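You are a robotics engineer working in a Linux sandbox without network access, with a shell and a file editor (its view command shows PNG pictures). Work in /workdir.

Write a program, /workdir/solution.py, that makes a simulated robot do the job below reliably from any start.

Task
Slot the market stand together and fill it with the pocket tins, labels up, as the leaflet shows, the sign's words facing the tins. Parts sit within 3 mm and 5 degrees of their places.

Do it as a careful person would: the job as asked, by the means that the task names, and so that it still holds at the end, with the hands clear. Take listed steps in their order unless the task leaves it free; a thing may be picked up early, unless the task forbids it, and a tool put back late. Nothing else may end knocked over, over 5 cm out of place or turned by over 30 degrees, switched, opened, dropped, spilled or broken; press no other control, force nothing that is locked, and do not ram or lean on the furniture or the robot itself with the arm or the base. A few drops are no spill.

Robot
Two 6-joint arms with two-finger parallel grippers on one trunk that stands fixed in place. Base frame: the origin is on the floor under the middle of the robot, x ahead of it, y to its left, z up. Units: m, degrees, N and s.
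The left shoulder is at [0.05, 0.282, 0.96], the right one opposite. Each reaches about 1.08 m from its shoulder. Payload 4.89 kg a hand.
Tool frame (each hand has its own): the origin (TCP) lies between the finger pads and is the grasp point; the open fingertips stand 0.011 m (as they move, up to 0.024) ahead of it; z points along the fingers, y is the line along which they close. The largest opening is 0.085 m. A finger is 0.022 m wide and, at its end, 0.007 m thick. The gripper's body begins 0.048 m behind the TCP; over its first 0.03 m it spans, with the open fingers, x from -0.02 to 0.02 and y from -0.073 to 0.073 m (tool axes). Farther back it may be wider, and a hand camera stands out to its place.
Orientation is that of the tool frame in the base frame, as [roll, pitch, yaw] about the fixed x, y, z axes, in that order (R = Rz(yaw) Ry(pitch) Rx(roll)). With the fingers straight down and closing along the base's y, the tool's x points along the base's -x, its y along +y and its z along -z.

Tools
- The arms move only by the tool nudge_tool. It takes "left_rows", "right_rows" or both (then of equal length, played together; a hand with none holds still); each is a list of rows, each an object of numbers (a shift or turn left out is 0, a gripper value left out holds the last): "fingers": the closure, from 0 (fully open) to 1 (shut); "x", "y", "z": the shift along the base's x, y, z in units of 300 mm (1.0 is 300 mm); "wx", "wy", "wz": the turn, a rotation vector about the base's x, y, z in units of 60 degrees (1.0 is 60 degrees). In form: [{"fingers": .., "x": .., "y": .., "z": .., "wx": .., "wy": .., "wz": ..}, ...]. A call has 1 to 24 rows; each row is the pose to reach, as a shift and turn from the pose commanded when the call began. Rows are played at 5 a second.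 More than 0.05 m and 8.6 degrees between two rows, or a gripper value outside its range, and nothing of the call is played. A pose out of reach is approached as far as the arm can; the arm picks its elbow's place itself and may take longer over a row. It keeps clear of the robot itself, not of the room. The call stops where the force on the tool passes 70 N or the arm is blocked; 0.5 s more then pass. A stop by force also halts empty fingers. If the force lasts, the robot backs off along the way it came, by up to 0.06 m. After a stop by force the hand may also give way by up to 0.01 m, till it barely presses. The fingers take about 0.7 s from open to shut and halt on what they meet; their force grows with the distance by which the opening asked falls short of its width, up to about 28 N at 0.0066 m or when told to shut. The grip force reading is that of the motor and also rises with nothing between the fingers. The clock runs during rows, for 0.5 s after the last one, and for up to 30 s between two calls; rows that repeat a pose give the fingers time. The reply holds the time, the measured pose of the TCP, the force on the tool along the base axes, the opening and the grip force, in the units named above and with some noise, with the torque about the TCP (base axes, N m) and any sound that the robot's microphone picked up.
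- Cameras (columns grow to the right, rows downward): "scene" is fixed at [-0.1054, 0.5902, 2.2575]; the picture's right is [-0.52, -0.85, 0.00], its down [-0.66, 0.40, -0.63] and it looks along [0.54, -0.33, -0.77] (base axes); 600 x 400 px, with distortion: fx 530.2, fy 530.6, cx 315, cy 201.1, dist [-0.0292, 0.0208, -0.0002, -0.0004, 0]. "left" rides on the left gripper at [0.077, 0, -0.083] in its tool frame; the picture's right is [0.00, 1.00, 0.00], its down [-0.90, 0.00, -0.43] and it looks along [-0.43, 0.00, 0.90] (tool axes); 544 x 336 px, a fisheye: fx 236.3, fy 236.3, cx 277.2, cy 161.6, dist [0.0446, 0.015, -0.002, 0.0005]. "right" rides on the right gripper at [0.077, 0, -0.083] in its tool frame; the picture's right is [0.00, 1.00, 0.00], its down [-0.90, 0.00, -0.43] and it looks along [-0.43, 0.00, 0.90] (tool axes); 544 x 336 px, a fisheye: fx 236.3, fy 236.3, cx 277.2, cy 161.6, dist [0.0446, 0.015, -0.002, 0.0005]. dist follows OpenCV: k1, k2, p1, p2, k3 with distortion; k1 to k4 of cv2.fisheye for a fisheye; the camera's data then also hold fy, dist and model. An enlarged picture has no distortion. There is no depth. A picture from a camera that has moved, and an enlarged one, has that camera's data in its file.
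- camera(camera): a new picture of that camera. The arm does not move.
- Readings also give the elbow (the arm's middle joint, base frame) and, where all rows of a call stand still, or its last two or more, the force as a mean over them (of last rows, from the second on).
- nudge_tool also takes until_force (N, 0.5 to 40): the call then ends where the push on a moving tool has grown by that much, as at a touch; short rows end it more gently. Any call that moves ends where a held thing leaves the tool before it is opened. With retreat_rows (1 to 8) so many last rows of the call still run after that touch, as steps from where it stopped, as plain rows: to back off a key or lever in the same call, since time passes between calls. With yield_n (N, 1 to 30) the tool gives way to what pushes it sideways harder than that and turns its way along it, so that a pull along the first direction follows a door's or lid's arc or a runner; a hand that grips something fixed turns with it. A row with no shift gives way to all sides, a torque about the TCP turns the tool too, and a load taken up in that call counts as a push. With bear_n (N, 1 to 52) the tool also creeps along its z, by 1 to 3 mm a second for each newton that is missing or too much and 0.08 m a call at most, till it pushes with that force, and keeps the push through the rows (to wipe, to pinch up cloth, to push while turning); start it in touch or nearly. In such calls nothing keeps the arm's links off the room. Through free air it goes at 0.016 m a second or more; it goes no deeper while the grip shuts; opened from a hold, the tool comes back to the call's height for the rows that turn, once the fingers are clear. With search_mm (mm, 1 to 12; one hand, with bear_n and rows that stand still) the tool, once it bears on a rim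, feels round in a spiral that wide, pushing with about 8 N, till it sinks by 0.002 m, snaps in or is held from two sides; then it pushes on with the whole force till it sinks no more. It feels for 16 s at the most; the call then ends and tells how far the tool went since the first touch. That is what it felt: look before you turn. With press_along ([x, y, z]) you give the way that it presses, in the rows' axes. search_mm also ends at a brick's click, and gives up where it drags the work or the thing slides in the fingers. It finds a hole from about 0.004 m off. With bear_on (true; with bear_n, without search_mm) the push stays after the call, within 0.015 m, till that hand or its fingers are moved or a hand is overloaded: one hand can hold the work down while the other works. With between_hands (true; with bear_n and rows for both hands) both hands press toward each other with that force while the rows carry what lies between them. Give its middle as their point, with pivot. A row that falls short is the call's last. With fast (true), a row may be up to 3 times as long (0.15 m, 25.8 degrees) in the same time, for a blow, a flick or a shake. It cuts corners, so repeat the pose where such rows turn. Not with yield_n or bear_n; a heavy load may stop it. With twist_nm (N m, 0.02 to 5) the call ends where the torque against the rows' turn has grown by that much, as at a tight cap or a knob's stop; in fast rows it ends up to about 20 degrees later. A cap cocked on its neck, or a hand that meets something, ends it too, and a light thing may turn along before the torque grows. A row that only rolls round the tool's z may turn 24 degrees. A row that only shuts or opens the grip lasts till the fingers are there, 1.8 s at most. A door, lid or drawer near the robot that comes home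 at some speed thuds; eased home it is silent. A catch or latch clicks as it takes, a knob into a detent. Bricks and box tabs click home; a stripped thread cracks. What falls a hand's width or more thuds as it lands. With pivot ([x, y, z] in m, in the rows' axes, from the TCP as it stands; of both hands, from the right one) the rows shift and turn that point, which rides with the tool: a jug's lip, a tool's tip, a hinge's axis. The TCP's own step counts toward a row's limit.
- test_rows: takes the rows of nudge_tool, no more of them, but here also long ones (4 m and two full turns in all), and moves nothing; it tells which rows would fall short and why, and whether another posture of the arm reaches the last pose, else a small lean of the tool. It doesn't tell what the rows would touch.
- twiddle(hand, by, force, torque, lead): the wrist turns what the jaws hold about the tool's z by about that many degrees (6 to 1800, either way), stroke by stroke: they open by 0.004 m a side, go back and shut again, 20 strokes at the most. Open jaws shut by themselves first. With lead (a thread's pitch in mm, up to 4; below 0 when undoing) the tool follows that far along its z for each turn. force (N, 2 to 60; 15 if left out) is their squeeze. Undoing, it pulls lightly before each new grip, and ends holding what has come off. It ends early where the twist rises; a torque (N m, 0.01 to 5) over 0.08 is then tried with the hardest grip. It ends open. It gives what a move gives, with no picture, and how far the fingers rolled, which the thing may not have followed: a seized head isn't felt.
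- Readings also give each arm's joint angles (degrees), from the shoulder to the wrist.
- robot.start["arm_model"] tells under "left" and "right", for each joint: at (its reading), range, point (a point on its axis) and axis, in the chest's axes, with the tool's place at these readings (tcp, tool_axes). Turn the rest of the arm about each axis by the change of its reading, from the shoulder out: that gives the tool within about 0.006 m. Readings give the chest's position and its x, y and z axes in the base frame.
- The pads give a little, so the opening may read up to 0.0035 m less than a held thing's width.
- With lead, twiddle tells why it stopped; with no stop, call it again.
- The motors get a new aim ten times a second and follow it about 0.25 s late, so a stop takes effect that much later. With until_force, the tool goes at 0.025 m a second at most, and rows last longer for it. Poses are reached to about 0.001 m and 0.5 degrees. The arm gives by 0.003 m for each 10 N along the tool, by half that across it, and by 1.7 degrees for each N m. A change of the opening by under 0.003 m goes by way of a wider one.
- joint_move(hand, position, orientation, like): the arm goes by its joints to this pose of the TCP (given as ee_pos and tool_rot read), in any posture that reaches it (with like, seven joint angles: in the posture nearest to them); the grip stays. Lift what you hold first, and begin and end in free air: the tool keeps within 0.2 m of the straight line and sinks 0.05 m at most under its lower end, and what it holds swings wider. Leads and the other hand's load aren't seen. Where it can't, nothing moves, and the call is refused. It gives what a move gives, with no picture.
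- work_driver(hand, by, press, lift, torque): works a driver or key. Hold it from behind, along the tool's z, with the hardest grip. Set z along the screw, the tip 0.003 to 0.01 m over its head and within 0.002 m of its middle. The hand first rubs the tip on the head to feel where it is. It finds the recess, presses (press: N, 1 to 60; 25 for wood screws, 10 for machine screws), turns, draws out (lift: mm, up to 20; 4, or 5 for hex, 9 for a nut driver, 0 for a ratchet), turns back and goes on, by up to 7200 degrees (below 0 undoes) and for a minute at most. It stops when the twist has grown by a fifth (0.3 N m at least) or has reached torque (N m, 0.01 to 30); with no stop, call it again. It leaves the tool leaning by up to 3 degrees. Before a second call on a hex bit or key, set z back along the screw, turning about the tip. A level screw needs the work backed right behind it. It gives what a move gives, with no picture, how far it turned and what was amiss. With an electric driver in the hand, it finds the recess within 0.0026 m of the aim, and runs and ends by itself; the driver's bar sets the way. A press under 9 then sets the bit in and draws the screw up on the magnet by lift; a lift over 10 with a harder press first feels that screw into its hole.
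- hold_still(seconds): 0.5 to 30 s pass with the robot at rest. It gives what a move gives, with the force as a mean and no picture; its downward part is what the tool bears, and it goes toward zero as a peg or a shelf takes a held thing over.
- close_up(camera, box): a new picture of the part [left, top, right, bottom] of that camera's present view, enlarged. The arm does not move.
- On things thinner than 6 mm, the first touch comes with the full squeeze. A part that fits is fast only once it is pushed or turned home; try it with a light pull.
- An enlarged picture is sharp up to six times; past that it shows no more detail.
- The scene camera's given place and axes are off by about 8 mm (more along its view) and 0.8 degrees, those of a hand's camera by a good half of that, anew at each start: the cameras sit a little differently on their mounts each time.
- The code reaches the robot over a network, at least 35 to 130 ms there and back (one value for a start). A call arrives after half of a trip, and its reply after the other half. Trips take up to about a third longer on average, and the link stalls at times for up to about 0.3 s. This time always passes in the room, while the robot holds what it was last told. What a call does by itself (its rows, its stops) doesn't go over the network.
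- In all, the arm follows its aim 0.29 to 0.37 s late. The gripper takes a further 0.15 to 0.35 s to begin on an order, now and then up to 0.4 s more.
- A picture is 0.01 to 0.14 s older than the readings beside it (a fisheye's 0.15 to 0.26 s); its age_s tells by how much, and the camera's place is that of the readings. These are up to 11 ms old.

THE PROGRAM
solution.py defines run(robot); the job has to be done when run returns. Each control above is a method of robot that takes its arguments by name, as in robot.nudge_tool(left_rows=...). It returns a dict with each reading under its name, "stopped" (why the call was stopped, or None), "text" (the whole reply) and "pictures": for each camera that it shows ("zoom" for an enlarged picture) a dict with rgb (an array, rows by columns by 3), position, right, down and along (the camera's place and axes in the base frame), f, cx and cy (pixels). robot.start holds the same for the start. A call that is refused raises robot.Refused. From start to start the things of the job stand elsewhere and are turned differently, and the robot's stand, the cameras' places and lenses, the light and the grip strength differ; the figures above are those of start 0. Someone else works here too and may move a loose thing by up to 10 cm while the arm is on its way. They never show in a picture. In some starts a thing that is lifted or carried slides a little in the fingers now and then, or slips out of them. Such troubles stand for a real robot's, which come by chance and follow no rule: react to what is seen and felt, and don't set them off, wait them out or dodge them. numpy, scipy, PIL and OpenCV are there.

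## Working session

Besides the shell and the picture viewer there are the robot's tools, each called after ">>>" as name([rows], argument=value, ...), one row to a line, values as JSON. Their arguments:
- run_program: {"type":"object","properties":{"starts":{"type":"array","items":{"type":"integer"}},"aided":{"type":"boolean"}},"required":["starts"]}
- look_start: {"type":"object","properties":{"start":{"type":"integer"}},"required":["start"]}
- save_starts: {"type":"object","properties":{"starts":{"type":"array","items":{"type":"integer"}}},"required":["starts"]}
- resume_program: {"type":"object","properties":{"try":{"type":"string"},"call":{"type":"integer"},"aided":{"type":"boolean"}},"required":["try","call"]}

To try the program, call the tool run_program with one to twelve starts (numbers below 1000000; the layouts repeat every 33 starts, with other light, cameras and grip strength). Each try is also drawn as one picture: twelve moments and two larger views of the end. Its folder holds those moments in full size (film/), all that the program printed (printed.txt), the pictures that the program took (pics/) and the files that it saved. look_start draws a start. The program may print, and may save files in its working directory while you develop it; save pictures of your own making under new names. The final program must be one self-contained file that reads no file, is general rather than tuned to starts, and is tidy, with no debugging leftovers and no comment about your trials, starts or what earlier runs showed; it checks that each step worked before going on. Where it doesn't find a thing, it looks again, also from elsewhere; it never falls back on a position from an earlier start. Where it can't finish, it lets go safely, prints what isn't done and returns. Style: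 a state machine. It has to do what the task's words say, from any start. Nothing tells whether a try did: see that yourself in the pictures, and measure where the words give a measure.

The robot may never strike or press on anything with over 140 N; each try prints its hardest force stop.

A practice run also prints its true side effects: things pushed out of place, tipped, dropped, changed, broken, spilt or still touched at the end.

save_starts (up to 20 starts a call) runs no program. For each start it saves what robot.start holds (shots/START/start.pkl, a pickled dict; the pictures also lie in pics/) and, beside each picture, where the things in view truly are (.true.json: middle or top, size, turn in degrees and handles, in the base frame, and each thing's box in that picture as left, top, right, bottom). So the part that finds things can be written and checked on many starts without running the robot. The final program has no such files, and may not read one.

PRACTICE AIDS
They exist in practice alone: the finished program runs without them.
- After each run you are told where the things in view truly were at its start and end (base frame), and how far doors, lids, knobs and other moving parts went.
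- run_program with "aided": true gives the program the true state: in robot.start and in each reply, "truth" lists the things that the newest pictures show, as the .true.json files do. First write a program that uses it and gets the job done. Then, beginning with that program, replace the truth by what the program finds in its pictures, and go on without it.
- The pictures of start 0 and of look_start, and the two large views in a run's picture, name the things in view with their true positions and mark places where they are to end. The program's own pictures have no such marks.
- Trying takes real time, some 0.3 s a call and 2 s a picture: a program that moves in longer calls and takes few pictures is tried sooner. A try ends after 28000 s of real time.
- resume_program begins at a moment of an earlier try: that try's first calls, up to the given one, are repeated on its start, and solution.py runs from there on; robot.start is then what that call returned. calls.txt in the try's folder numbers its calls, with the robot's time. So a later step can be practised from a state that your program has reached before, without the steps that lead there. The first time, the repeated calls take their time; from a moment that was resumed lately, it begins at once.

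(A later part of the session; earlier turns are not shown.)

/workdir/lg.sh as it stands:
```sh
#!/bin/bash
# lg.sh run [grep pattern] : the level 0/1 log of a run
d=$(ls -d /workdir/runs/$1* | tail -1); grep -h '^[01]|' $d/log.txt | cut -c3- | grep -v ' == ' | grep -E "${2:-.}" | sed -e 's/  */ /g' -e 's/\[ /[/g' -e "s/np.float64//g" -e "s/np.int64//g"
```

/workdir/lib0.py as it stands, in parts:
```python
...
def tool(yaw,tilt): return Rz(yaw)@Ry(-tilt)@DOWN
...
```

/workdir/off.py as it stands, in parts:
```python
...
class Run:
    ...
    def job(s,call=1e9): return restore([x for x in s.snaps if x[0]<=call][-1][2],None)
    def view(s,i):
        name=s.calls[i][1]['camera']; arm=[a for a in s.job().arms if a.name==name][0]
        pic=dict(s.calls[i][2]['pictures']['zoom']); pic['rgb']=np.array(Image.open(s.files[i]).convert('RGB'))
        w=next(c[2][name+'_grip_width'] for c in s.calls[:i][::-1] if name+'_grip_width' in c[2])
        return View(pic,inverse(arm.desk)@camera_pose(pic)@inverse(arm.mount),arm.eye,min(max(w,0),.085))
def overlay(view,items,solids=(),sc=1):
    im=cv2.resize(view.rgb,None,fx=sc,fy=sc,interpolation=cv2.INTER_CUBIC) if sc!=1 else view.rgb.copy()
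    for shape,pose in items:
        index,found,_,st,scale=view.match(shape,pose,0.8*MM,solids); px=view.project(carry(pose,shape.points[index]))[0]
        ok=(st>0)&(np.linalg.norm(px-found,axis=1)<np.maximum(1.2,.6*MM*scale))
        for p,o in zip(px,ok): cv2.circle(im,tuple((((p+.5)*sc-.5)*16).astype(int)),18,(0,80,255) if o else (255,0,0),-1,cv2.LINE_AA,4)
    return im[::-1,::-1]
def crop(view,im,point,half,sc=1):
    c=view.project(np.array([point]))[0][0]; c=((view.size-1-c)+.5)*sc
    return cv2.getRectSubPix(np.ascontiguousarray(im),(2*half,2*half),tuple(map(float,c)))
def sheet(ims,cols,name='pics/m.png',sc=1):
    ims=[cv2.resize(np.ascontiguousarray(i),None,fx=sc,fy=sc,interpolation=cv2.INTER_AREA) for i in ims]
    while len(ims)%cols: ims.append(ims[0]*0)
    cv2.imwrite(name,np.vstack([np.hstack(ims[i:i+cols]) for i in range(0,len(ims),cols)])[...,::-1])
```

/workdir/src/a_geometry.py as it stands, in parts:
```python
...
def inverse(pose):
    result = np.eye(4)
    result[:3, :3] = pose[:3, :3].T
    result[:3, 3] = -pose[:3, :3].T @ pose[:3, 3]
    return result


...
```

```bash
cd /workdir && f(){ ./lg.sh $1 | awk -v a=$2 -v b=$3 '$1>=a && $1<=b' | grep -vE "${4:-zzz}" | cut -c1-${5:-140}; }; echo S3; f 015_start3 33 46 'support'; f 015_start3 190 246 'support|closed|lifted'; echo S10; f 015_start10 200 232 'support|closed'; echo S22; f 015_start22 20 40
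```

```text
S3
34 78s approach [-0.2 -410.3 -13.3] [0.1 -0.2 -0.1] [88. 89.] 590 [26. 0. 82.] [180. 30. 180.]
36 82s grasp None [0.7 -0.3 -0.5] [0. 0.1 -0.1] [0.4 0.2 0.6]
37 84s closed 9.1 37.0 [-0.1 -1.4 0.5]
38 86s lifted 8.6 [1.1 0.2 -1.7]
38 86s carry left side 0.3 [0. 0. 0.] [0. 0. 0.]
41 95s in hand [1.8 1.3 -19.5] [-0.5 -0.1 -0.2] [90.] 129
41 95s carry left side 0.3 [0. 0. 0.] [0. 0. 0.]
43 101s in hand [0.5 0.2 -0.5] [0.1 -0.3 0. ] [87.] 129
45 106s peck [0. 0.] [-0.6 -0.2 -0.7] [-0.1 -0.6 -0.1] [0.8 -0.6 0.4]
195 391s calendula tin 2 cost 3.3 ('right', '[74.9 -180.8 -11.1] [1.1 -3. -0. ]', '[-1. -1.7 30.9] [-180. 10. -120.]')
198 399s inspect ('[76.4 -179. -14.4] [-0.1 0.1 -0. ]', (1.0), (55))
200 402s approach [74.9 -179.6 -13.1] [-0.5 0.8 -0. ] [100. 100.] 110 [-1. -1.7 30.9] [-180. 10. -120.]
203 408s grasp None [-0.8 1.9 -1.1] [-0.3 0.2 0. ] [0.1 0.7 -0.1]
205 413s carry calendula tin 2 0.0 [0. 0. 0.] [0. 0. 30.]
207 418s in hand [-11.8 -0.3 -5.6] [0.1 24.6 0. ] [57.] 32
211 426s peck [0. 0.] [-0.3 -0.2 10.3] [0.4 -1. 0.3] [-0.9 -1.1 1.9]
213 429s peck [0.4 0.2] [0.5 0.6 10.5] [0. -0.9 0.3] [-0.2 -0. 1.2]
215 432s peck [0. -0.8] [-0.5 -1. 10.4] [0. -0.2 0.3] [-0.4 0.6 0.6]
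217 436s peck [1.2 -0.4] [0.9 0.2 10.6] [0.1 -0.3 0.3] [-0.2 -0.1 0.9]
219 439s peck [-1.2 1. ] [-1.9 0.2 10.5] [0.1 -0.2 -0.2] [-0.1 0.4 1.1]
221 443s peck [1.2 -1.4] [1.6 -1.1 10.4] [0.1 -0.4 -0.2] [-0.2 -0.3 0.3]
223 446s peck [-0.4 1.8] [0.3 2.3 10.7] [0.1 0.1 0.1] [0.3 0.8 0.7]
225 448s in hand [-5.3 -0.2 0.1] [0.1 22.5 0. ] [54.] 30
228 454s peck [-0.4 -1.8] [-0.3 -2. 10.4] [0.4 -0.4 0.2] [0.6 0.1 1.8]
230 457s peck [-1.2 1.4] [-1.3 1. 10.3] [-0.1 -0.1 0.2] [-0.2 0.9 1.1]
232 461s peck [2. 1.] [1.5 0.9 10.6] [-0.1 -0.1 0.2] [-0.5 -0.8 0.5]
234 464s peck [-2. -1.4] [-2. -1.6 10.6] [-0.1 -0.1 0.2] [0.3 -0.1 1.2]
236 468s peck [1.4 -1.8] [1.4 -2.3 10.4] [0.1 -0.4 -0.3] [0.1 -0.7 0.4]
238 471s peck [-1.4 2. ] [-1.9 1.2 10.6] [0.1 0.3 -0.3] [0.2 -0.6 1.8]
240 474s peck [2. 1.6] [1.6 1.6 10.5] [0. 0.2 0.1] [0.6 -1. 1.6]
243 478s verify [2.6 1.4 11.9] [-5.3 8.6 29.6] [52.] 29
245 479s verify [1.3 0.5 14. ] [-5.8 9.7 29.5] [59. 52.] 62
S10
200 394s verify [1.1 0.8 -0.1] [-0.2 -0.1 -30. ] [90.] 43
200 394s calendula tin 2 cost 3.2 ('left', '[-154.6 -186.8 -20.8] [1.7 -10.7 -0.2]', '[-1.4 1.4 30.9] [180. 10. 135.]')
202 400s inspect ('[-153.2 -186.9 -18.5] [0. -15.5 -0.2]', (1.0), (48))
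204 403s approach [-154.9 -187. -16.8] [0.4 -14.6 -0.2] [100. 100.] 103 [-1.4 1.4 30.9] [180. 10. 135.]
206 407s grasp None [0.3 0.1 0.2] [-0.2 0. -0.2] [0.2 -0.1 0.2]
208 412s lifted 40.2 [0.5 -0.1 -1.2]
208 412s carry calendula tin 2 0.1 [0. 0. 0.] [0. 0. -30.]
209 414s HALTED stopped in row 8 (left hand): the held thing left the tool; the commanded pose is now the measured one
213 423s found tin calendula [-235.7 -177.1 -13.6] [2.1 -6. -0.1] 1.00 48
213 423s calendula tin 2 cost 0.7 ('right', '[-235.7 -177.1 -13.6] [2.1 -6. -0.1]', '[-1.8 -0.5 30.9] [-180. 10. -165.]')
215 426s inspect ('[-238.5 -177.7 -23.3] [-0.6 0.3 -0. ]', (1.0), (55))
217 429s approach [-239.2 -178.8 -22.1] [-0.8 0.8 -0. ] [100. 100.] 110 [-1.8 -0.5 30.9] [-180. 10. -165.]
219 434s grasp None [0.4 -0.4 -0.4] [-0. -0.2 -0. ] [0.2 0.8 0.1]
221 438s lifted 39.699999999999996 [-0.4 -0.6 0. ]
221 438s carry calendula tin 2 0.1 [0. 0. 0.] [0. 0. 30.]
223 442s in hand [0.2 -0.5 -0.1] [0.1 -2.2 -0. ] [79.] 41
225 446s peck [0. 0.] [-0.3 -0.3 1.1] [-0.2 -0. 0.1] [-0.2 -0.7 -1.3]
228 450s verify [0.2 0. 0.1] [-0.1 -0.1 30. ] [83.] 40
228 450s calendula tin 3 cost 1.7 ('right', '[-7.9 -251.4 -9.6] [-0.8 -3.5 0. ]', '[-1.8 -0.5 30.9] [-180. 10. -165.]')
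230 454s inspect ('[-7.6 -252.7 -13.1] [-0.3 0.4 -0. ]', (1.0), (55))
232 458s approach [-7.6 -252.5 -12.7] [0. 0.3 -0. ] [100. 100.] 110 [-1.8 -0.5 30.9] [-180. 10. -165.]
S22
21 55s left plinth ('[-1. 0.2 1.9] [-0.2 -0. -0. ]', (0.97), (311))
21 55s left calibration [-0.4 -4.1 -2.4] [0.1 -0.1 0.3] residual 0.14
21 55s left desk [837.7 1.3 763.2] [0. 0. -0.2]
23 58s found sign [5.3 182.5 -12.9] [-0.1 0. 3.9] 0.80 155
23 58s found shelf [-4.6 330.2 -4.9] [-0.1 -0. 4. ] 0.99 263
23 58s found shelf [0.9 252.4 -5.1] [-0.1 -0.1 4. ] 0.97 257
23 58s found shelf [-10.1 408.1 -4.8] [0. -0.1 4. ] 0.88 217
25 62s found side [8.9 97.2 -12.9] [-0.1 0. -0.1] 0.78 114
25 62s found tin calendula [82.2 -199.3 -20.1] [-0.6 -1.9 0. ] 1.00 57
25 62s found tin comfrey [-187.3 -137.2 -22.6] [2.2 -1.5 -0. ] 0.98 55
25 62s found tin lavender [-184.9 47.8 -21.9] [2. -0.6 -0. ] 0.94 45
25 62s found tin comfrey [-176.2 -210. -21.7] [2.3 -0.6 -0. ] 1.00 32
28 70s found tin comfrey [77. -252.9 -14.4] [-0.7 2.8 -0. ] 1.00 56
28 70s found tin calendula [-180.2 -301.2 -11.5] [-2.8 0.2 -0. ] 1.00 48
28 70s found tin lavender [-77.6 -316.3 -11.7] [-1.5 -2.4 0. ] 1.00 48
28 70s found tin lavender [-87.5 -181.9 -19.7] [4.5 -3.6 -0.1] 0.98 47
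30 73s found side [1.8 -422.5 -12.7] [-0.3 -0. -0.1] 0.89 257
30 73s found side [1.8 -370.2 -12.5] [0.1 -0. 0. ] 0.81 234
30 73s found tin calendula [2.3 -475. -13.3] [-0.2 -1.1 0. ] 1.00 54
30 73s left side cost 2.8 ('left', '[8.9 97.2 -12.9] [-0.1 0. -0.1]', '[26. -0. 82.] [180. 15. 180.]')
33 80s inspect ('[5.7 98.8 -9.1] [0.2 0.1 -0.3]', (0.08), (27))
```

```bash
cd /workdir && cat > t1.py <<'E'
from off import *
ims=[]
for name,calls in (('015_start3',(41,160,207,225)),('015_start22',(198,214,244,274))):
  R=Run(name)
  for i in calls:
    J=R.job(i-1); v=R.view(i)
    im=overlay(v,[(J.thing.shape,v.tool@inverse(J.grip))])
    ims.append(crop(v,im,v.tool[:3,3]+v.tool[:3,2]*.02,150))
sheet(ims,4,sc=1)
E
python3 t1.py; grep -h -B1 -A3 "held thing left" runs/015_start10/calls.txt | cut -c1-200 | head; python3 - <<'E'
import sys; sys.path.insert(0,'/workdir')
from off import *
R=Run('015_start10'); print(R.calls[209][2]['text'][:900]); 
print([[round(r[k]*300) for k in 'xyz'] for r in R.calls[209][1]['left_rows']])
E
```

```text
time_s: 413.7
left_ee_pos: [0.7745, -0.1377, 0.8472]
left_tool_rot: [174.9, 15.1, 141.7]
left_force: [-0.5, -1.7, 0.2]
left_ft_torque: [0.18, -0.05, 0.05]
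left_grip_width: 0.0
left_grip_force: 23.5
left_joint angles: [30.2, 59.3, 0.0, 49.3, 124.1, 92.8, -7.8]
left_elbow: [0.3717, 0.2314, 1.1767]
right_ee_pos: [0.4388, -0.3406, 1.1006]
right_tool_rot: [-179.9, 0.1, -179.9]
right_force: [-1.5, -0.4, 0.8]
right_ft_torque: [0.07, -0.06, 0.01]
right_grip_width: 0.0852
right_grip_force: 0.0
right_joint angles: [-8.2, -17.4, 0.0, 110.8, 93.4, 90.2, -8.2]
right_elbow: [-0.0661, -0.398, 1.3653]
left joints allow a turn about the tool's z of: [160.0, -180.0]
chest position: [-0.0006, -0.0009, 0.9599]
chest axes: [[1.0, 0.0006, 0.0008], [-0.0006, 1.0, 0.001], [-0.0008, -0.001, 1.0]]
stopped in row 8 (left hand): the held thing left the tool; the commanded pose is now the measured one
[[0, 0, 30], [0, 0, 30], [12, 23, 30], [24, 47, 30], [36, 70, 30], [48, 93, 30], [61, 117, 31], [73, 140, 31], [85, 163, 31], [97, 187, 31], [97, 187, 31], [97, 187, 31], [97, 187, 31], [97, 187, 31]]
```

View /workdir/pics/m.png

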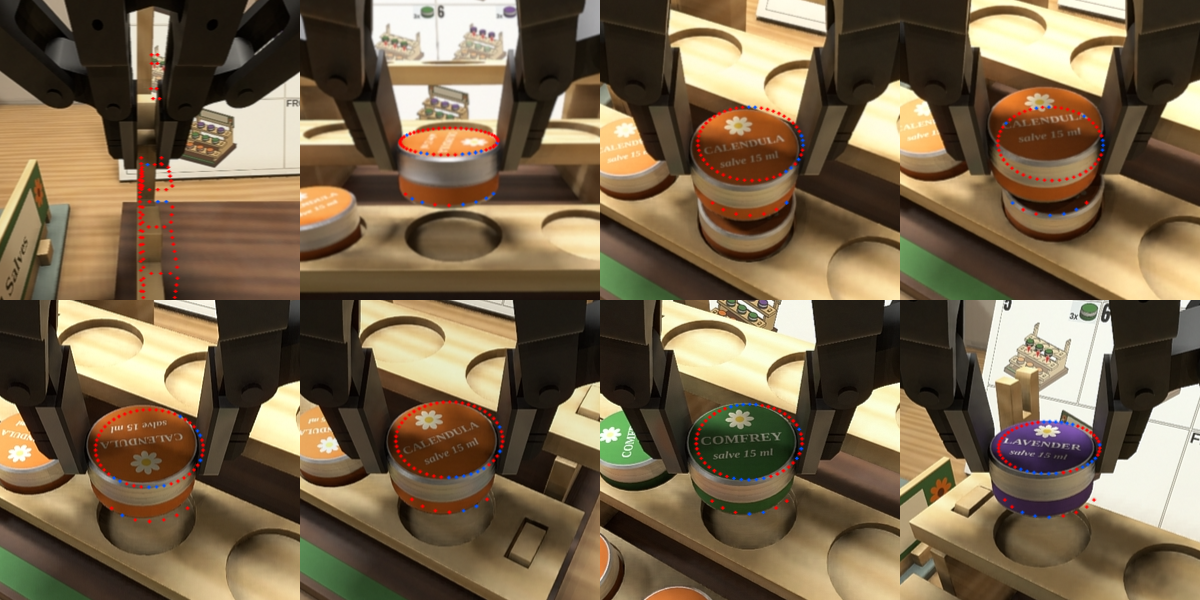

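```bash
cd /workdir && f(){ ./lg.sh $1 | awk -v a=$2 -v b=$3 '$1>=a && $1<=b' | grep -vE "${4:-zzz}" | cut -c1-${5:-125}; }; echo S3; f 015_start3 168 194 'support|closed|lifted|grasp|inspect|approach'; echo S0; f 015_start0 58 106 'closed|lifted|grasp|inspect' 100; echo S14; ./lg.sh 015_start14 | sed -n '/sign cost/,$p' | grep -vE 'closed|lifted|grasp|inspect|review' | cut -c1-100 | awk 'NR<14 || NR>44'
```

```text
S3
169 348s verify [0.1 0.1 1.1] [-0.1 0.5 -0. ] [46. 79. 75.] 96
S0
58 123s in hand [-0.3 -0.5 0.5] [0.3 0.1 0. ] [89.] 104
58 123s support [0. 0.1 -0. ] [-0. 0. -0.2] [92.] 65
61 128s peck [0. 0.] [0.6 -0.3 14.5] [-0.1 -0.4 -0.2] [1.5 -0.3 0.2]
63 132s peck [-0.2 0. ] [-0.9 -1. 14.5] [-0.2 -0.2 -0.2] [0.8 -0.2 0.8]
66 138s peck [-0.2 0.2] [-0.5 -0.7 4.7] [0.3 0.2 0.2] [0.6 0.6 2.1]
69 143s peck [0. 0.2] [-0.6 -0.4 4.5] [0.2 0. 0.3] [0.2 0.5 1.9]
72 148s peck [0. 0.2] [-0.2 0.2 4.5] [-0. -0.1 -0. ] [0.2 -0.6 2. ]
75 153s peck [0.2 0.4] [0.1 0.2 4.7] [-0. -0.1 -0. ] [0.3 0.4 0.6]
78 158s peck [0. 0.6] [0.4 0.3 4.6] [-0.1 -0.2 -0. ] [-0.2 -0.6 0.5]
80 160s in hand [-3.5 -0. 2.3] [0. 3. 0.] [77.] 88
80 160s support [0.1 0.1 0. ] [0. -0. -0.] [96.] 50
83 170s peck [-0.4 0.6] [-0.1 0.4 11.3] [-0.1 -0.1 -0. ] [1.3 -0.4 -1.1]
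86 176s peck [-0.8 0.4] [-0.9 -0.3 4.7] [0.1 -0.3 0.1] [-0.5 0.3 1.3]
89 181s peck [-0.4 0.8] [-1.1 0.5 4.9] [-0.2 -0.4 0.2] [0.7 0.7 0.4]
92 186s peck [0.2 1. ] [0.7 1.1 4.8] [-0.2 -0.3 0.2] [0.4 -2. 0.4]
95 191s peck [0.6 -0.8] [1.3 0.3 4.8] [-0.2 -0.3 -0.1] [-0.7 -0.8 1.3]
98 196s peck [0.4 -0.8] [1.5 -0.1 4.7] [-0. -0.2 -0.2] [-0.6 0.5 0.3]
101 201s peck [0.4 -0.8] [0.9 0. 4.8] [-0.1 -0.2 -0.1] [0. -0.5 1.1]
103 203s in hand [-4.1 -0.1 2.8] [0.1 4. 0.1] [82.] 89
103 203s support [0.9 -0.1 0. ] [0. -0. 0.1] [94.] 51
103 203s carry right side 0.2 [0. 0. 0.] [0. 0. 0.]
105 205s in hand [-0.2 0. 0.2] [0. 0.2 -0.1] [89.] 106
105 205s support [-0.5 0.1 -0. ] [0. 0. -0.] [98.] 56
S14
285 551s sign cost 4.3 ('right', '[-8.2 162.1 -12.4] [-0.1 0.1 1.4]', '[0. -0. 58.] [180. 0. 180.]')
287 555s sign face -1.0 117.0 95.0
289 558s approach [-9.2 162.8 -12.8] [-0.1 -0. -178.7] [87. 100.] 247 [0. 0. 58.] [180. 0. -0.]
293 567s carry sign 0.6 [0. 0. 0.] [0. 0. 0.]
296 573s in hand [-1.3 -0.1 -0.8] [0. -0.1 -0.1] [91.] 32
296 573s support [-0.7 0.5 0. ] [-0.1 -0. -0. ] [62.] 21
296 573s support [0.2 -0.1 -0. ] [-0.1 0. 0. ] [91.] 67
299 580s peck [0. 0.] [0.5 0.3 11. ] [-0. -0.1 -0.3] [0.6 -0.2 1.5]
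302 585s peck [-0.2 -0.4] [0.2 -0.6 11. ] [-0. -0.2 -0.3] [1.8 -0.3 0.6]
305 590s peck [-0.6 0.4] [-0. 0.4 11.1] [-0. -0.5 -0.3] [1.1 -0.4 0.1]
308 595s peck [-1. -0.4] [-0.1 -0.4 11. ] [-0. -0.2 -0.2] [1.8 0.4 1.6]
311 599s peck [-0.6 1. ] [0. 0.5 11. ] [-0. -0.2 -0.2] [0.8 -0.5 1.5]
314 604s peck [-1.6 -0.4] [-0.9 -1. 11.1] [-0. -0.7 -0.1] [3.5 -0.3 1.2]
388 728s carry rest 0.4 [0. 0. 0.] [0. 0. 0.]
391 734s in hand [-0.5 -0. -0.4] [0. 0.6 -0. ] [85.] 28
393 738s peck [0. 0.] [-0.3 0.2 10.7] [0.3 0.2 0.1] [0.8 -0.4 -0.1]
395 743s peck [0.2 -0.4] [-0.3 -0.5 -1.9] [0.3 -0.1 0.1] [-0.2 0.1 0.9]
397 746s sign cost 3.7 ('right', '[-9.4 163.4 -14.7] [-0.7 0. -179. ]', '[0. -0. 58.] [180. 0. -0.]'
399 750s sign face 1.0 120.0 97.0
401 753s approach [-8.1 163.9 -17.7] [0.6 -2. -177.9] [64. 26.] 141 [0. -0. 46.] [180. 0. -0.]
403 756s found sign [-14.6 161.9 -13.7] [-0.1 0. 1. ] 0.91 227
403 756s sign cost 4.2 ('right', '[-14.6 161.9 -13.7] [-0.1 0. 1. ]', '[0. 0. 58.] [180. 0. 180.]')
405 761s sign face -1.0 120.0 98.0
407 765s approach [-15.3 162.3 -13.7] [0.1 0. -179. ] [86. 95.] 239 [-0. 0. 58.] [180. 0. -0.]
411 773s carry sign 0.6 [0. 0. 0.] [0. 0. 0.]
414 779s in hand [-1.4 -0.1 -0.7] [0. -0.2 -0.2] [91.] 32
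414 779s support [-0.8 0.3 0. ] [-0.1 -0. -0. ] [59.] 20
414 779s support [-0.3 0. -0. ] [0. 0. -0.] [96.] 67
417 788s peck [0. 0.] [0.1 0.2 3.7] [1. 0.1 0. ] [-0.2 0.1 -0.1]
419 792s peck [0. -0.4] [0.2 -0.4 1.7] [-0.4 0.1 0. ] [1.7 0.3 1. ]
424 799s verify [1.1 -0.9 -0.4] [0.1 -0.1 0.2] [100. 55.] 209
429 807s cpu 58 s
```

```bash
cd /workdir; ls; wc -l src/*; cat src/a_geometry.py
```

```text
__pycache__
bev.py
cal0.pkl
core.py
dev.py
dv.py
ed.py
exp1.py
exp2.py
fitp.py
hook.py
kin.py
lg.sh
lib0.py
mk.sh
mont.py
off.py
pics
resume.py
rs.py
runs
shots
sm.py
solution.py
src
start0
t1.py
t2.py
t_dry.py
t_fit.py
t_lean.py
t_plan.py
t_spot.py
t_tins.py
tab.py
tab2.py
vis0.py
  268 src/a_geometry.py
  235 src/b_vision.py
  271 src/c_arm.py
  202 src/d_world.py
  122 src/e_plan.py
  445 src/f_job.py
 1543 total
"""Slot the market stand together and fill it with the pocket tins.

The job follows the leaflet: two sides, three shelves, the calendula, comfrey
and lavender tins from the lowest shelf up, and last the sign.

Things are found by fitting their edges to enlarged pictures of the hand
cameras. Poses are 4 x 4 matrices in the desk frame: its origin is the middle
of the plinth's top, x points to the back of the stand, y to the left, z up.
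"""
import enum
import functools
import itertools

import cv2
import numpy as np
from scipy.optimize import least_squares
from scipy.spatial.transform import Rotation

MM = 0.001
UP = np.array([0.0, 0.0, 1.0])
FULL_OPENING = 0.085
SPARE_REACH = 4 * MM

# The kit's dimensions.
DESK_Z = -22 * MM
MAT_Z = -13 * MM
GROOVE_X, GROOVE_Y, GROOVE_DEPTH = 7 * MM, 98 * MM, 14 * MM
TABS = [(-71 * MM, 34 * MM), (-13 * MM, 64 * MM), (45 * MM, 94 * MM)]  # along a side, tread height
TAB_HEIGHT = 13 * MM
FORK_X, FORK_TOP, SIGN_SEAT, NOTCH = 87 * MM, 152 * MM, 120 * MM, 12 * MM
POCKETS = (-60 * MM, 0.0, 60 * MM)
POCKET_FLOOR = 5.5 * MM
ROW_COLOURS = ("calendula", "comfrey", "lavender")


# ---------------------------------------------------------------- poses

def shift(x=0.0, y=0.0, z=0.0):
    pose = np.eye(4)
    pose[:3, 3] = x, y, z
    return pose


def turn(axes, degrees):
    pose = np.eye(4)
    pose[:3, :3] = Rotation.from_euler(axes, degrees, degrees=True).as_matrix()
    return pose


def twist(vector):
    """The pose of a shift (first three numbers) and a rotation vector (last three)."""
    pose = shift(*vector[:3])
    pose[:3, :3] = cv2.Rodrigues(np.array(vector[3:], float))[0]
    return pose


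def inverse(pose):
    result = np.eye(4)
    result[:3, :3] = pose[:3, :3].T
    result[:3, 3] = -pose[:3, :3].T @ pose[:3, 3]
    return result


def carry(pose, points):
    return np.asarray(points) @ pose[:3, :3].T + pose[:3, 3]


def placed(pose, position):
    """The same orientation at another position."""
    result = pose.copy()
    result[:3, 3] = position
    return result


def rotation_between(start, end):
    return Rotation.from_matrix(end[:3, :3] @ start[:3, :3].T).as_rotvec()


def gap_between(a, b):
    """Distance and angle (degrees) between two poses."""
    return np.linalg.norm(a[:3, 3] - b[:3, 3]), np.degrees(np.linalg.norm(rotation_between(a, b)))


def heading_of(pose):
    """The turn about the vertical, read from the y axis."""
    return np.degrees(np.arctan2(-pose[0, 1], pose[1, 1]))


def tilt_of(pose):
    return np.degrees(np.arccos(np.clip(pose[2, 2], -1, 1)))


def wrap(degrees):
    return (degrees + 180) % 360 - 180


def hand_pose(heading, tilt):
    """Fingers down, leaning by tilt toward the heading; the camera trails behind."""
    return turn("yz", [180 - tilt, heading])


# ---------------------------------------------------------------- models of the things

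def boxes_mm(*boxes):
    """Boxes given as (x0, x1, y0, y1, z0, z1) in mm, as an array of low and high corners."""
    return np.sort(np.array(boxes, float).reshape(-1, 3, 2), axis=2).transpose(0, 2, 1) * MM


def corners_of(boxes, margin=0.0):
    """The corners of one box round them all."""
    return np.array(list(itertools.product(*zip(boxes[:, 0].min(0) - margin, boxes[:, 1].max(0) + margin))))


def skin(boxes, spacing):
    """Points that cover the faces of the boxes."""
    points = []
    for low, high in boxes:
        axes = [np.linspace(a, b, int(np.ceil((b - a) / spacing)) + 1) for a, b in zip(low, high)]
        grid = np.stack(np.meshgrid(*axes), -1).reshape(-1, 3)
        points.append(grid[((grid == low) | (grid == high)).any(1)])
    return np.vstack(points)


def polyline(corners, facing=(0, 0, 0), closed=True):
    """Samples (point, tangent, facing) along straight edges between corners given in mm."""
    corners = np.array(corners, float) * MM
    samples = []
    for a, b in list(zip(corners, np.roll(corners, -1, 0)))[:None if closed else -1]:
        length = np.linalg.norm(b - a)
        if length > 5 * MM:
            count = int(np.clip(length / (3 * MM), 3, 30))
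            for part in np.linspace(2 * MM / length, 1 - 2 * MM / length, count):
                samples.append([a + part * (b - a), (b - a) / length, facing])
    return samples


def rectangle(x0, x1, y0, y1, z, facing=(0, 0, 1)):
    return polyline([(x0, y0, z), (x1, y0, z), (x1, y1, z), (x0, y1, z)], facing)


def circle(x, z, radius, count, rise=1.0, outward=0.0):
    samples = []
    for angle in np.arange(count) * 2 * np.pi / count:
        out = np.array([np.cos(angle), np.sin(angle), 0])
        samples.append([(radius * out + (x, 0, z)) * MM, np.cross(UP, out), rise * UP + outward * out])
    return samples


def board(outline, thickness):
    """The edges of an upright board with this outline (x, z)."""
    half = thickness / 2
    samples = [s for y in (-half, half) for s in polyline([(x, y, z) for x, z in outline])]
    return samples + [s for x, z in outline for s in polyline([(x, -half, z), (x, half, z)], closed=False)]


class Shape:
    """A thing's visible edges, and boxes that stand for its bulk."""

    def __init__(self, name, samples, boxes, grip_width=0.0, round_=False):
        self.name, self.boxes, self.grip_width, self.round = name, boxes, grip_width, round_
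        self.points, self.tangents, self.facings = np.array(samples, float).transpose(1, 0, 2)
        self.rising = round_ & (self.facings[:, 2] == 1)  # a label's edge, which is whiter outside
        self.skin = skin(boxes, 8 * MM)
        self.middle = (self.skin.min(0) + self.skin.max(0)) / 2


def plinth_shape():
    samples = rectangle(-118, 118, -118, 118, 0) + rectangle(-114, -100, -110, 110, 0)
    samples += rectangle(-92.7, 106.7, 93.05, 102.95, 0) + rectangle(-92.7, 106.7, -102.95, -93.05, 0)
    return Shape("plinth", samples, boxes_mm((-118, 118, -118, 118, -22, 0)))


def side_shape():
    outline, boxes = [(-99, 1)], []
    for (x, z), front in zip(np.array(TABS) / MM, (-99, -41, 17)):
        outline += [(front, z), (x - 10, z), (x - 10, z + 10), (x - 8, z + 13), (x + 8, z + 13),
                    (x + 10, z + 10), (x + 10, z), (front + 58, z)]
        boxes += [(front, 99, -4.5, 4.5, 0, z), (x - 9, x + 9, -4.5, 4.5, 0, z + 13)]
    outline += [(75, 152), (82, 152), (83.3, 148), (83.3, 132), (90.7, 132), (90.7, 148), (92, 152),
                (99, 152), (99, 1)]
    boxes += [(75, 99, -4.5, 4.5, 0, 132), (75, 82.5, -4.5, 4.5, 130, 152), (91.5, 99, -4.5, 4.5, 130, 152)]
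    return Shape("side", board(outline, 9), boxes_mm(*boxes), 9 * MM)


def shelf_shape():
    samples = rectangle(-114, 114, -26, 26, 11, (0, 0, 0)) + rectangle(-114, 114, -26, 26, 0, (0, 0, 0))
    samples += rectangle(-103.2, -92.8, -10.6, 10.6, 11) + rectangle(92.8, 103.2, -10.6, 10.6, 11)
    for x in POCKETS:
        samples += circle(x / MM, 11, 21.2, 28)
    return Shape("shelf", samples, boxes_mm((-114, 114, -26, 26, 0, 11)), 52 * MM)


def sign_shape():
    outline = [(-114, 1), (-114, 62), (114, 62), (114, 1), (103.3, 1), (103.3, 13), (92.7, 13), (92.7, 1),
               (-92.7, 1), (-92.7, 13), (-103.3, 13), (-103.3, 1)]
    face = (0, -1, 0)
    samples = board(outline, 6) + polyline([(-80.5, -3, 19), (80.5, -3, 19), (80.5, -3, 55), (-80.5, -3, 55)], face)
    boxes = boxes_mm((-114, 114, -3, 3, 13, 62), (-92.7, 92.7, -3, 3, 0, 14),
                     (-114, -103.3, -3, 3, 0, 14), (103.3, 114, -3, 3, 0, 14))
    return Shape("sign", samples, boxes, 6 * MM)


def tin_shape():
    samples = circle(0, 19, 18.3, 48) + circle(0, 1.0, 19.3, 24, -0.15, 1.0)
    boxes = boxes_mm((-20, 20, -9, 9, 0, 19), (-9, 9, -20, 20, 0, 19), (-16, 16, -16, 16, 0, 19))
    return Shape("tin", samples, boxes, 40 * MM, round_=True)


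PLINTH, SIDE, SHELF, SIGN, TIN = plinth_shape(), side_shape(), shelf_shape(), sign_shape(), tin_shape()


def fingertip(opening):
    """How far the fingertips stand ahead of the TCP."""
    return np.sqrt(0.0572 ** 2 - (opening / 2 - 0.006) ** 2) - 0.0331


def gripper_boxes(opening):
    tip, gap = fingertip(opening) / MM, opening / 2 / MM
    boxes = [(-20, 20, -40, 40, -90, -48), (-39, 39, -39, 39, -200, -88)]
    for s in (-1, 1):
        boxes += [(-11, 11, s * gap, s * (gap + 7), tip - 36, tip),
                  (-8, 8, s * (gap + 7), s * (gap + 12), tip - 36, tip - 8),
                  (-18, 18, s * gap, s * (gap + 16), -60, tip - 33),
                  (-14, 14, s * gap, s * (gap + 31), -60, tip - 41),
                  (-20, 20, s * 30, s * max(62, gap + 31), -90, -46)]
    return boxes_mm(*boxes)


CAMERA_BOXES = boxes_mm((64, 102, -15, 15, -113, -76), (38, 70, -7, 7, -127, -98), (-58, -28, -22, 22, -120, -76))


class Solid:
    """Boxes at a pose."""

    def __init__(self, boxes, pose=np.eye(4)):
        self.boxes, self.back = boxes, inverse(pose)
        corners = carry(pose, corners_of(boxes))
        self.low, self.high = corners.min(0), corners.max(0)


def hidden(eye, points, solids):
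    """Which points the solids hide from the eye."""
    result = np.zeros(len(points), bool)
    for solid in solids:
        origin = carry(solid.back, eye)
        rays = (carry(solid.back, points) - origin)[:, None] + 1e-12
        a, b = (solid.boxes[:, 0] + 0.3 * MM - origin) / rays, (solid.boxes[:, 1] - 0.3 * MM - origin) / rays
        enter, leave = np.minimum(a, b).max(2), np.maximum(a, b).min(2)
        result |= ((enter < leave) & (enter < 1) & (leave > 0)).any(1)
    return result


def clearance(points, solids, enough=0.03):
    """The least distance from the points to the solids; negative inside them."""
    x, y, z = np.ascontiguousarray(points.T)
    least, low, high = enough, np.array([x.min(), y.min(), z.min()]), np.array([x.max(), y.max(), z.max()])
    for solid in solids:
        (x0, y0, z0), (x1, y1, z1) = solid.low - max(least, 0), solid.high + max(least, 0)
        if low[2] < z1 and low[1] < y1 and high[1] > y0 and low[0] < x1 and high[0] > x0:
            near = points[(z < z1) & (z > z0) & (y < y1) & (y > y0) & (x < x1) & (x > x0)]
            if len(near):
                near = carry(solid.back, near)[:, None]
                beyond = np.maximum(solid.boxes[:, 0] - near, near - solid.boxes[:, 1])
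                distance = np.linalg.norm(np.maximum(beyond, 0), axis=2) + np.minimum(beyond.max(2), 0)
                least = min(least, distance.min())
    return least
```

```bash
cd /workdir; cat src/b_vision.py
```

```text
# ---------------------------------------------------------------- seeing

CONTRAST = np.array([[1 / 3, 1 / 3, 1 / 3], [1.0, -1.0, 0.0], [0.0, 0.8, -0.8]], np.float32)
EDGE_MIN = 0.035
RIM_SCALE = 2000  # pixels per metre from which the bare rim round a label shows
BINS = 8


def camera_pose(picture):
    u, _, v = np.linalg.svd(np.column_stack([picture["right"], picture["down"], picture["along"]]))
    pose = shift(*picture["position"])
    pose[:3, :3] = u @ v
    return pose


def distort(picture, rays):
    """The pixels at which a camera with a real lens shows rays given in its own axes."""
    k = picture["dist"]
    off_axis = np.hypot(rays[..., 0], rays[..., 1]) + 1e-9
    if picture["model"] == "fisheye":
        t = np.arctan2(off_axis, rays[..., 2])
        radius = t * (1 + k[0] * t ** 2 + k[1] * t ** 4 + k[2] * t ** 6 + k[3] * t ** 8)
    else:
        t = np.minimum(off_axis / np.maximum(rays[..., 2], 1e-6), 2)
        radius = t * (1 + k[0] * t ** 2 + k[1] * t ** 4)
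    scale = (radius / off_axis)[..., None] * (picture["f"], picture["fy"])
    return rays[..., :2] * scale + (picture["cx"], picture["cy"])


def sample(image, pixels):
    pixels = pixels.astype(np.float32)
    return cv2.remap(image, pixels[..., 0], pixels[..., 1], cv2.INTER_LINEAR, borderMode=cv2.BORDER_REPLICATE)


class View:
    """An enlarged picture, with the camera's and the hand's poses when it was taken."""

    def __init__(self, picture, tool, eye, opening):
        self.rgb = np.asarray(picture["rgb"])
        self.f, self.centre = picture["f"], np.array([picture["cx"], picture["cy"]])
        self.tool, self.camera, self.opening = tool, tool @ eye, opening
        self.image = cv2.GaussianBlur(self.rgb.astype(np.float32) @ CONTRAST.T, (0, 0), 0.8)
        self.size = np.array(self.rgb.shape[1::-1])

    def project(self, points):
        local = carry(inverse(self.camera), points)
        depth = np.maximum(local[..., 2], 1e-3)
        return self.centre + self.f * local[..., :2] / depth[..., None], depth

    def shows(self, points, solids=(), border=4):
        pixels, depth = self.project(points)
        inside = ((pixels > border) & (pixels < self.size - 1 - border)).all(1) & (depth > 0.015)
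        fingers = gripper_boxes(self.opening) + np.array([-1, 1])[:, None] * 1.5 * MM
        return inside & ~hidden(self.camera[:3, 3], points, [Solid(fingers, self.tool), *solids])

    def colours(self, points):
        return sample(self.rgb, self.project(points)[0][None])[0].astype(float)

    def edges(self, shape, pose, solids=()):
        """The samples of a shape that should show: indices, pixels, unit normals and pixels per metre."""
        points = carry(pose, shape.points)
        sight = self.camera[:3, 3] - points
        sight /= np.linalg.norm(sight, axis=1, keepdims=True)
        facing = np.sum(shape.facings @ pose[:3, :3].T * sight, 1)
        tangents = shape.tangents @ pose[:3, :3].T
        own = [] if shape.round else [Solid(shape.boxes, pose)]
        index = np.flatnonzero(self.shows(points, [*own, *solids])
                               & ((facing > 0.12) | ~shape.facings.any(1))
                               & (np.abs(np.sum(tangents * sight, 1)) < 0.97))
        pixels, depth = self.project(points[index])
        along = self.project(points[index] + 1e-4 * tangents[index])[0] - pixels
        along /= np.linalg.norm(along, axis=1, keepdims=True) + 1e-12
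        return index, pixels, along[:, ::-1] * (-1, 1), self.f / depth

    def match(self, shape, pose, reach, solids=()):
        """For each sample that should show, the picture's edge within reach (m) across it."""
        index, pixels, normals, scale = self.edges(shape, pose, solids)
        if not len(index):
            return index, pixels, normals, np.zeros(0), scale
        span = np.clip(reach * scale, 1.5, 30)[:, None]
        steps = np.arange(-np.ceil(span.max()) - 1, np.ceil(span.max()) + 1.1, 0.5)
        line = pixels[:, None] + steps[:, None] * normals[:, None]
        aside = 1.5 * normals[:, None, ::-1] * (1, -1)
        before, on, after = (sample(self.image, line + k * aside) for k in (-1, 0, 1))
        profile = (before + on + after) / 3
        across = np.linalg.norm(profile[:, 2:] - profile[:, :-2], axis=2)
        lengthwise = np.linalg.norm(after - before, axis=2)[:, 1:-1] / 3
        light = profile[..., 0].mean(1, keepdims=True) + 25
        a, b, c, steps = across[:, :-2], across[:, 1:-1], across[:, 2:], steps[2:-2]
        peak = (b >= a) & (b > c) & (b > 2 * lengthwise[:, 1:-1]) & (b > EDGE_MIN * light) & (np.abs(steps) <= span)
        whiteness = (profile @ np.linalg.inv(CONTRAST).T).min(2)
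        rising = shape.rising[index] & (scale > RIM_SCALE)
        peak &= ~rising[:, None] | (whiteness[:, 3:-1] > whiteness[:, 1:-3])
        merit = np.where(peak, np.sqrt(b / light) * np.exp(-(steps / span) ** 2), 0)
        best = np.arange(len(index)), merit.argmax(1)
        offset = steps[best[1]] + 0.25 * (a - c)[best] / np.minimum((a - 2 * b + c)[best], -1e-6)
        strength = np.where(peak[best], (b / light)[best], 0)
        offset = np.where(peak[best], offset, 0)
        return index, pixels + offset[:, None] * normals, normals, strength, scale

    def edge_maps(self, radius):
        """How much more than its surroundings each pixel lies near an edge, for each edge direction."""
        gx, gy = (cv2.Sobel(self.image, cv2.CV_32F, *d, scale=0.125) for d in ((1, 0), (0, 1)))
        xx, yy, xy = (gx * gx).sum(2), (gy * gy).sum(2), (gx * gy).sum(2)
        power = np.hypot(xx - yy, 2 * xy) / (cv2.blur(self.image[..., 0], (9, 9)) + 25) ** 2
        strength, direction = power / (power + (2 * EDGE_MIN) ** 2), np.arctan2(2 * xy, xx - yy) / 2
        disc = cv2.getStructuringElement(cv2.MORPH_ELLIPSE, (2 * radius + 1,) * 2)
        maps = []
        for k in range(BINS):
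            near = cv2.dilate((strength * np.cos(direction - k * np.pi / BINS) ** 10).astype(np.float32), disc)
            near = cv2.GaussianBlur(near, (0, 0), 0.6 * radius)
            maps.append(near - 0.7 * cv2.blur(near, (10 * radius + 1,) * 2))
        return np.array(maps)


class Fit:
    """A pose, the share of the expected edges that the pictures bear out, and how many they are."""

    def __init__(self, pose, shares, count):
        self.pose, self.shares, self.count = pose, shares, count
        self.support = min(shares, default=0.0)

    def good(self, support=0.55, count=25):
        return self.support >= support and self.count >= count


def fit_pose(shape, pose, views, sigma, reach=3 * MM, solids=()):
    """Refine a pose. Sigma is how far it may be off: three shifts (mm) and three turns (degrees), in its own axes."""
    stiffness = np.diag(1 / (np.r_[np.array(sigma[:3]) * MM, np.radians(sigma[3:])] + 1e-7) ** 2)
    prior, change = pose, np.zeros(6)
    for reach in np.geomspace(reach, 0.7 * MM, max(3, int(2.5 * np.log2(reach / (0.35 * MM))))):
        matches = [view.match(shape, pose, reach, solids) for view in views]
        for _ in range(3):
            lhs, rhs = stiffness.copy(), -stiffness @ change
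            for view, (index, found, normals, strength, scale) in zip(views, matches):
                to_camera = inverse(view.camera) @ pose
                local = carry(to_camera, shape.points[index])
                flat = local[:, :2] / local[:, 2:]
                error = np.sum((view.centre + view.f * flat - found) * normals, 1)
                pull = np.c_[normals, -np.sum(normals * flat, 1)] * (view.f / local[:, 2:]) @ to_camera[:3, :3]
                jacobian = np.c_[pull, np.cross(shape.points[index], pull)]
                noise = np.maximum(0.5, 0.15 * MM * scale)
                weight = np.minimum(strength / (3 * EDGE_MIN), 1) / (3 * noise) ** 2
                weight /= 1 + (error / np.maximum(noise, 0.35 * reach * scale)) ** 2
                lhs += jacobian.T @ (weight[:, None] * jacobian)
                rhs -= jacobian.T @ (weight * error)
            change += np.linalg.solve(lhs, rhs)
            pose = prior @ twist(change)
    return judge_pose(shape, pose, views, solids)


def judge_pose(shape, pose, views, solids=()):
    shares, count = [], 0
    for view in views:
        index, found, _, strength, scale = view.match(shape, pose, 0.8 * MM, solids)
        error = np.linalg.norm(view.project(carry(pose, shape.points[index]))[0] - found, axis=1)
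        borne_out = (strength > 0) & (error < np.maximum(1.2, 0.6 * MM * scale))
        count += borne_out.sum()
        if len(index) >= 12:
            shares.append(borne_out.mean())
    return Fit(pose, shares, count)


def scan(shape, turns, views, low, high, step, count):
    """The likeliest poses of a shape: each of the given poses is tried at all x, y between low and high."""
    xs, ys = np.arange(low[0], high[0] + step, step), np.arange(low[1], high[1] + step, step)
    grid = np.stack([*np.meshgrid(xs, ys, indexing="ij"), np.zeros((len(xs), len(ys)))], -1).reshape(-1, 3)
    scores = np.zeros((len(turns), len(grid)), np.float32)
    for view in views:
        axes, centre = view.camera[:3, :3], grid.mean(0) + turns[0][:3, 3]
        maps = view.edge_maps(max(1, round(0.6 * step * view.f / np.linalg.norm(centre - view.camera[:3, 3]))))
        moves = (grid @ axes).astype(np.float32)
        for score, pose in zip(scores, turns):
            points = carry(pose, shape.points)
            eye = view.camera[:3, 3] - grid.mean(0)
            facing = np.sum(shape.facings @ pose[:3, :3].T * (eye - points), 1)
            own = [] if shape.round else [Solid(shape.boxes, pose)]
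            index = np.flatnonzero(~hidden(eye, points, own) & (facing >= 0))
            index = index[np.linspace(0, len(index) - 1, min(len(index), 90)).astype(int)]
            local = carry(inverse(view.camera), points[index]).astype(np.float32)
            for point, along in zip(local, shape.tangents[index] @ pose[:3, :3].T @ axes):
                x, y, z = (moves + point).T
                z = np.maximum(z, 1e-3)
                u, v = x / z, y / z
                direction = np.arctan2(along[0] - u * along[2], v * along[2] - along[1])
                k = np.rint(direction * (BINS / np.pi)).astype(int) % BINS
                u, v = np.rint(u * view.f + view.centre[0]).astype(int), np.rint(v * view.f + view.centre[1]).astype(int)
                inside = (u >= 0) & (u < view.size[0]) & (v >= 0) & (v < view.size[1])
                score += maps[k, v * inside, u * inside] * inside / len(index)
    best = scores.max(0).reshape(len(xs), len(ys))
    peaks = np.flatnonzero((best == cv2.dilate(best, np.ones((5, 5), np.uint8))) & (best > 0))
    peaks = peaks[np.argsort(-best.ravel()[peaks])][:count]
    return [shift(*grid[i]) @ turns[scores[:, i].argmax()] for i in peaks]


def spot_plinth(pictures):
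    """Rough poses of the plinth in the base frame, best first, from whole pictures of any cameras."""
    cell, half = 5 * MM, 29
    xs, ys = np.arange(0.15, 1.3, cell), np.arange(-1.0, 1.0, cell)
    px, py = np.meshgrid(*[np.arange(-half, half + 1) * cell] * 2, indexing="ij")
    templates = []
    for heading in range(-70, 71, 5):
        x, y = np.moveaxis(np.stack([px, py], -1) @ turn("z", heading)[:2, :2], -1, 0)
        stripe = (abs(x + 0.107) < 0.007) & (abs(y) < 0.11)
        flanks = (abs(x + 0.107) < 0.03) & (abs(y) < 0.13) & ~((abs(x + 0.107) < 0.012) & (abs(y) < 0.115))
        top = (abs(x - 0.01) < 0.1) & (abs(y) < 0.11)
        around = (abs(x) < 0.14) & (abs(y) < 0.14) & ((abs(x) > 0.125) | (abs(y) > 0.125))
        grooves = (abs(x - GROOVE_X) < 0.1) & (abs(abs(y) - GROOVE_Y) < 0.005)
        green = stripe / stripe.sum() - flanks / flanks.sum()
        light = around / around.sum() - 0.5 * top / top.sum() - 0.5 * grooves / grooves.sum()
        templates.append((heading, np.float32(np.dstack([green, 0.25 * light]))))
    features = []
    for picture in pictures:
        r, g, b = np.moveaxis(cv2.GaussianBlur(np.float32(picture["rgb"]), (0, 0), 0.7) + 8, 2, 0)
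        light = np.log((r + g + b) / np.median(r + g + b))
        features.append(np.dstack([np.clip(8 * (g - np.maximum(r, b)) / g, 0, 1), np.clip(light, -1.2, 0.3)]))
    found = []
    for z in np.arange(0.66, 0.87, 0.025):
        plane = np.stack([*np.meshgrid(xs, ys, indexing="ij"), np.full((len(xs), len(ys)), z)], -1)
        above = 0
        for picture, feature in zip(pictures, features):
            pixels = distort(picture, carry(inverse(camera_pose(picture)), plane))
            inside = ((pixels >= 0) & (pixels < feature.shape[1::-1])).all(2)
            above = above + sample(feature, pixels) * inside[..., None]
        for heading, template in templates:
            _, score, _, (j, i) = cv2.minMaxLoc(cv2.matchTemplate(np.float32(above), template, cv2.TM_CCORR))
            found.append((score, shift(xs[i + half], ys[j + half], z) @ turn("z", heading)))
    found.sort(key=lambda item: -item[0])
    distinct = []
    for _, pose in found:
        if all(gap_between(pose, other)[0] > 0.08 for other in distinct):
            distinct.append(pose)
    return distinct[:3]
```

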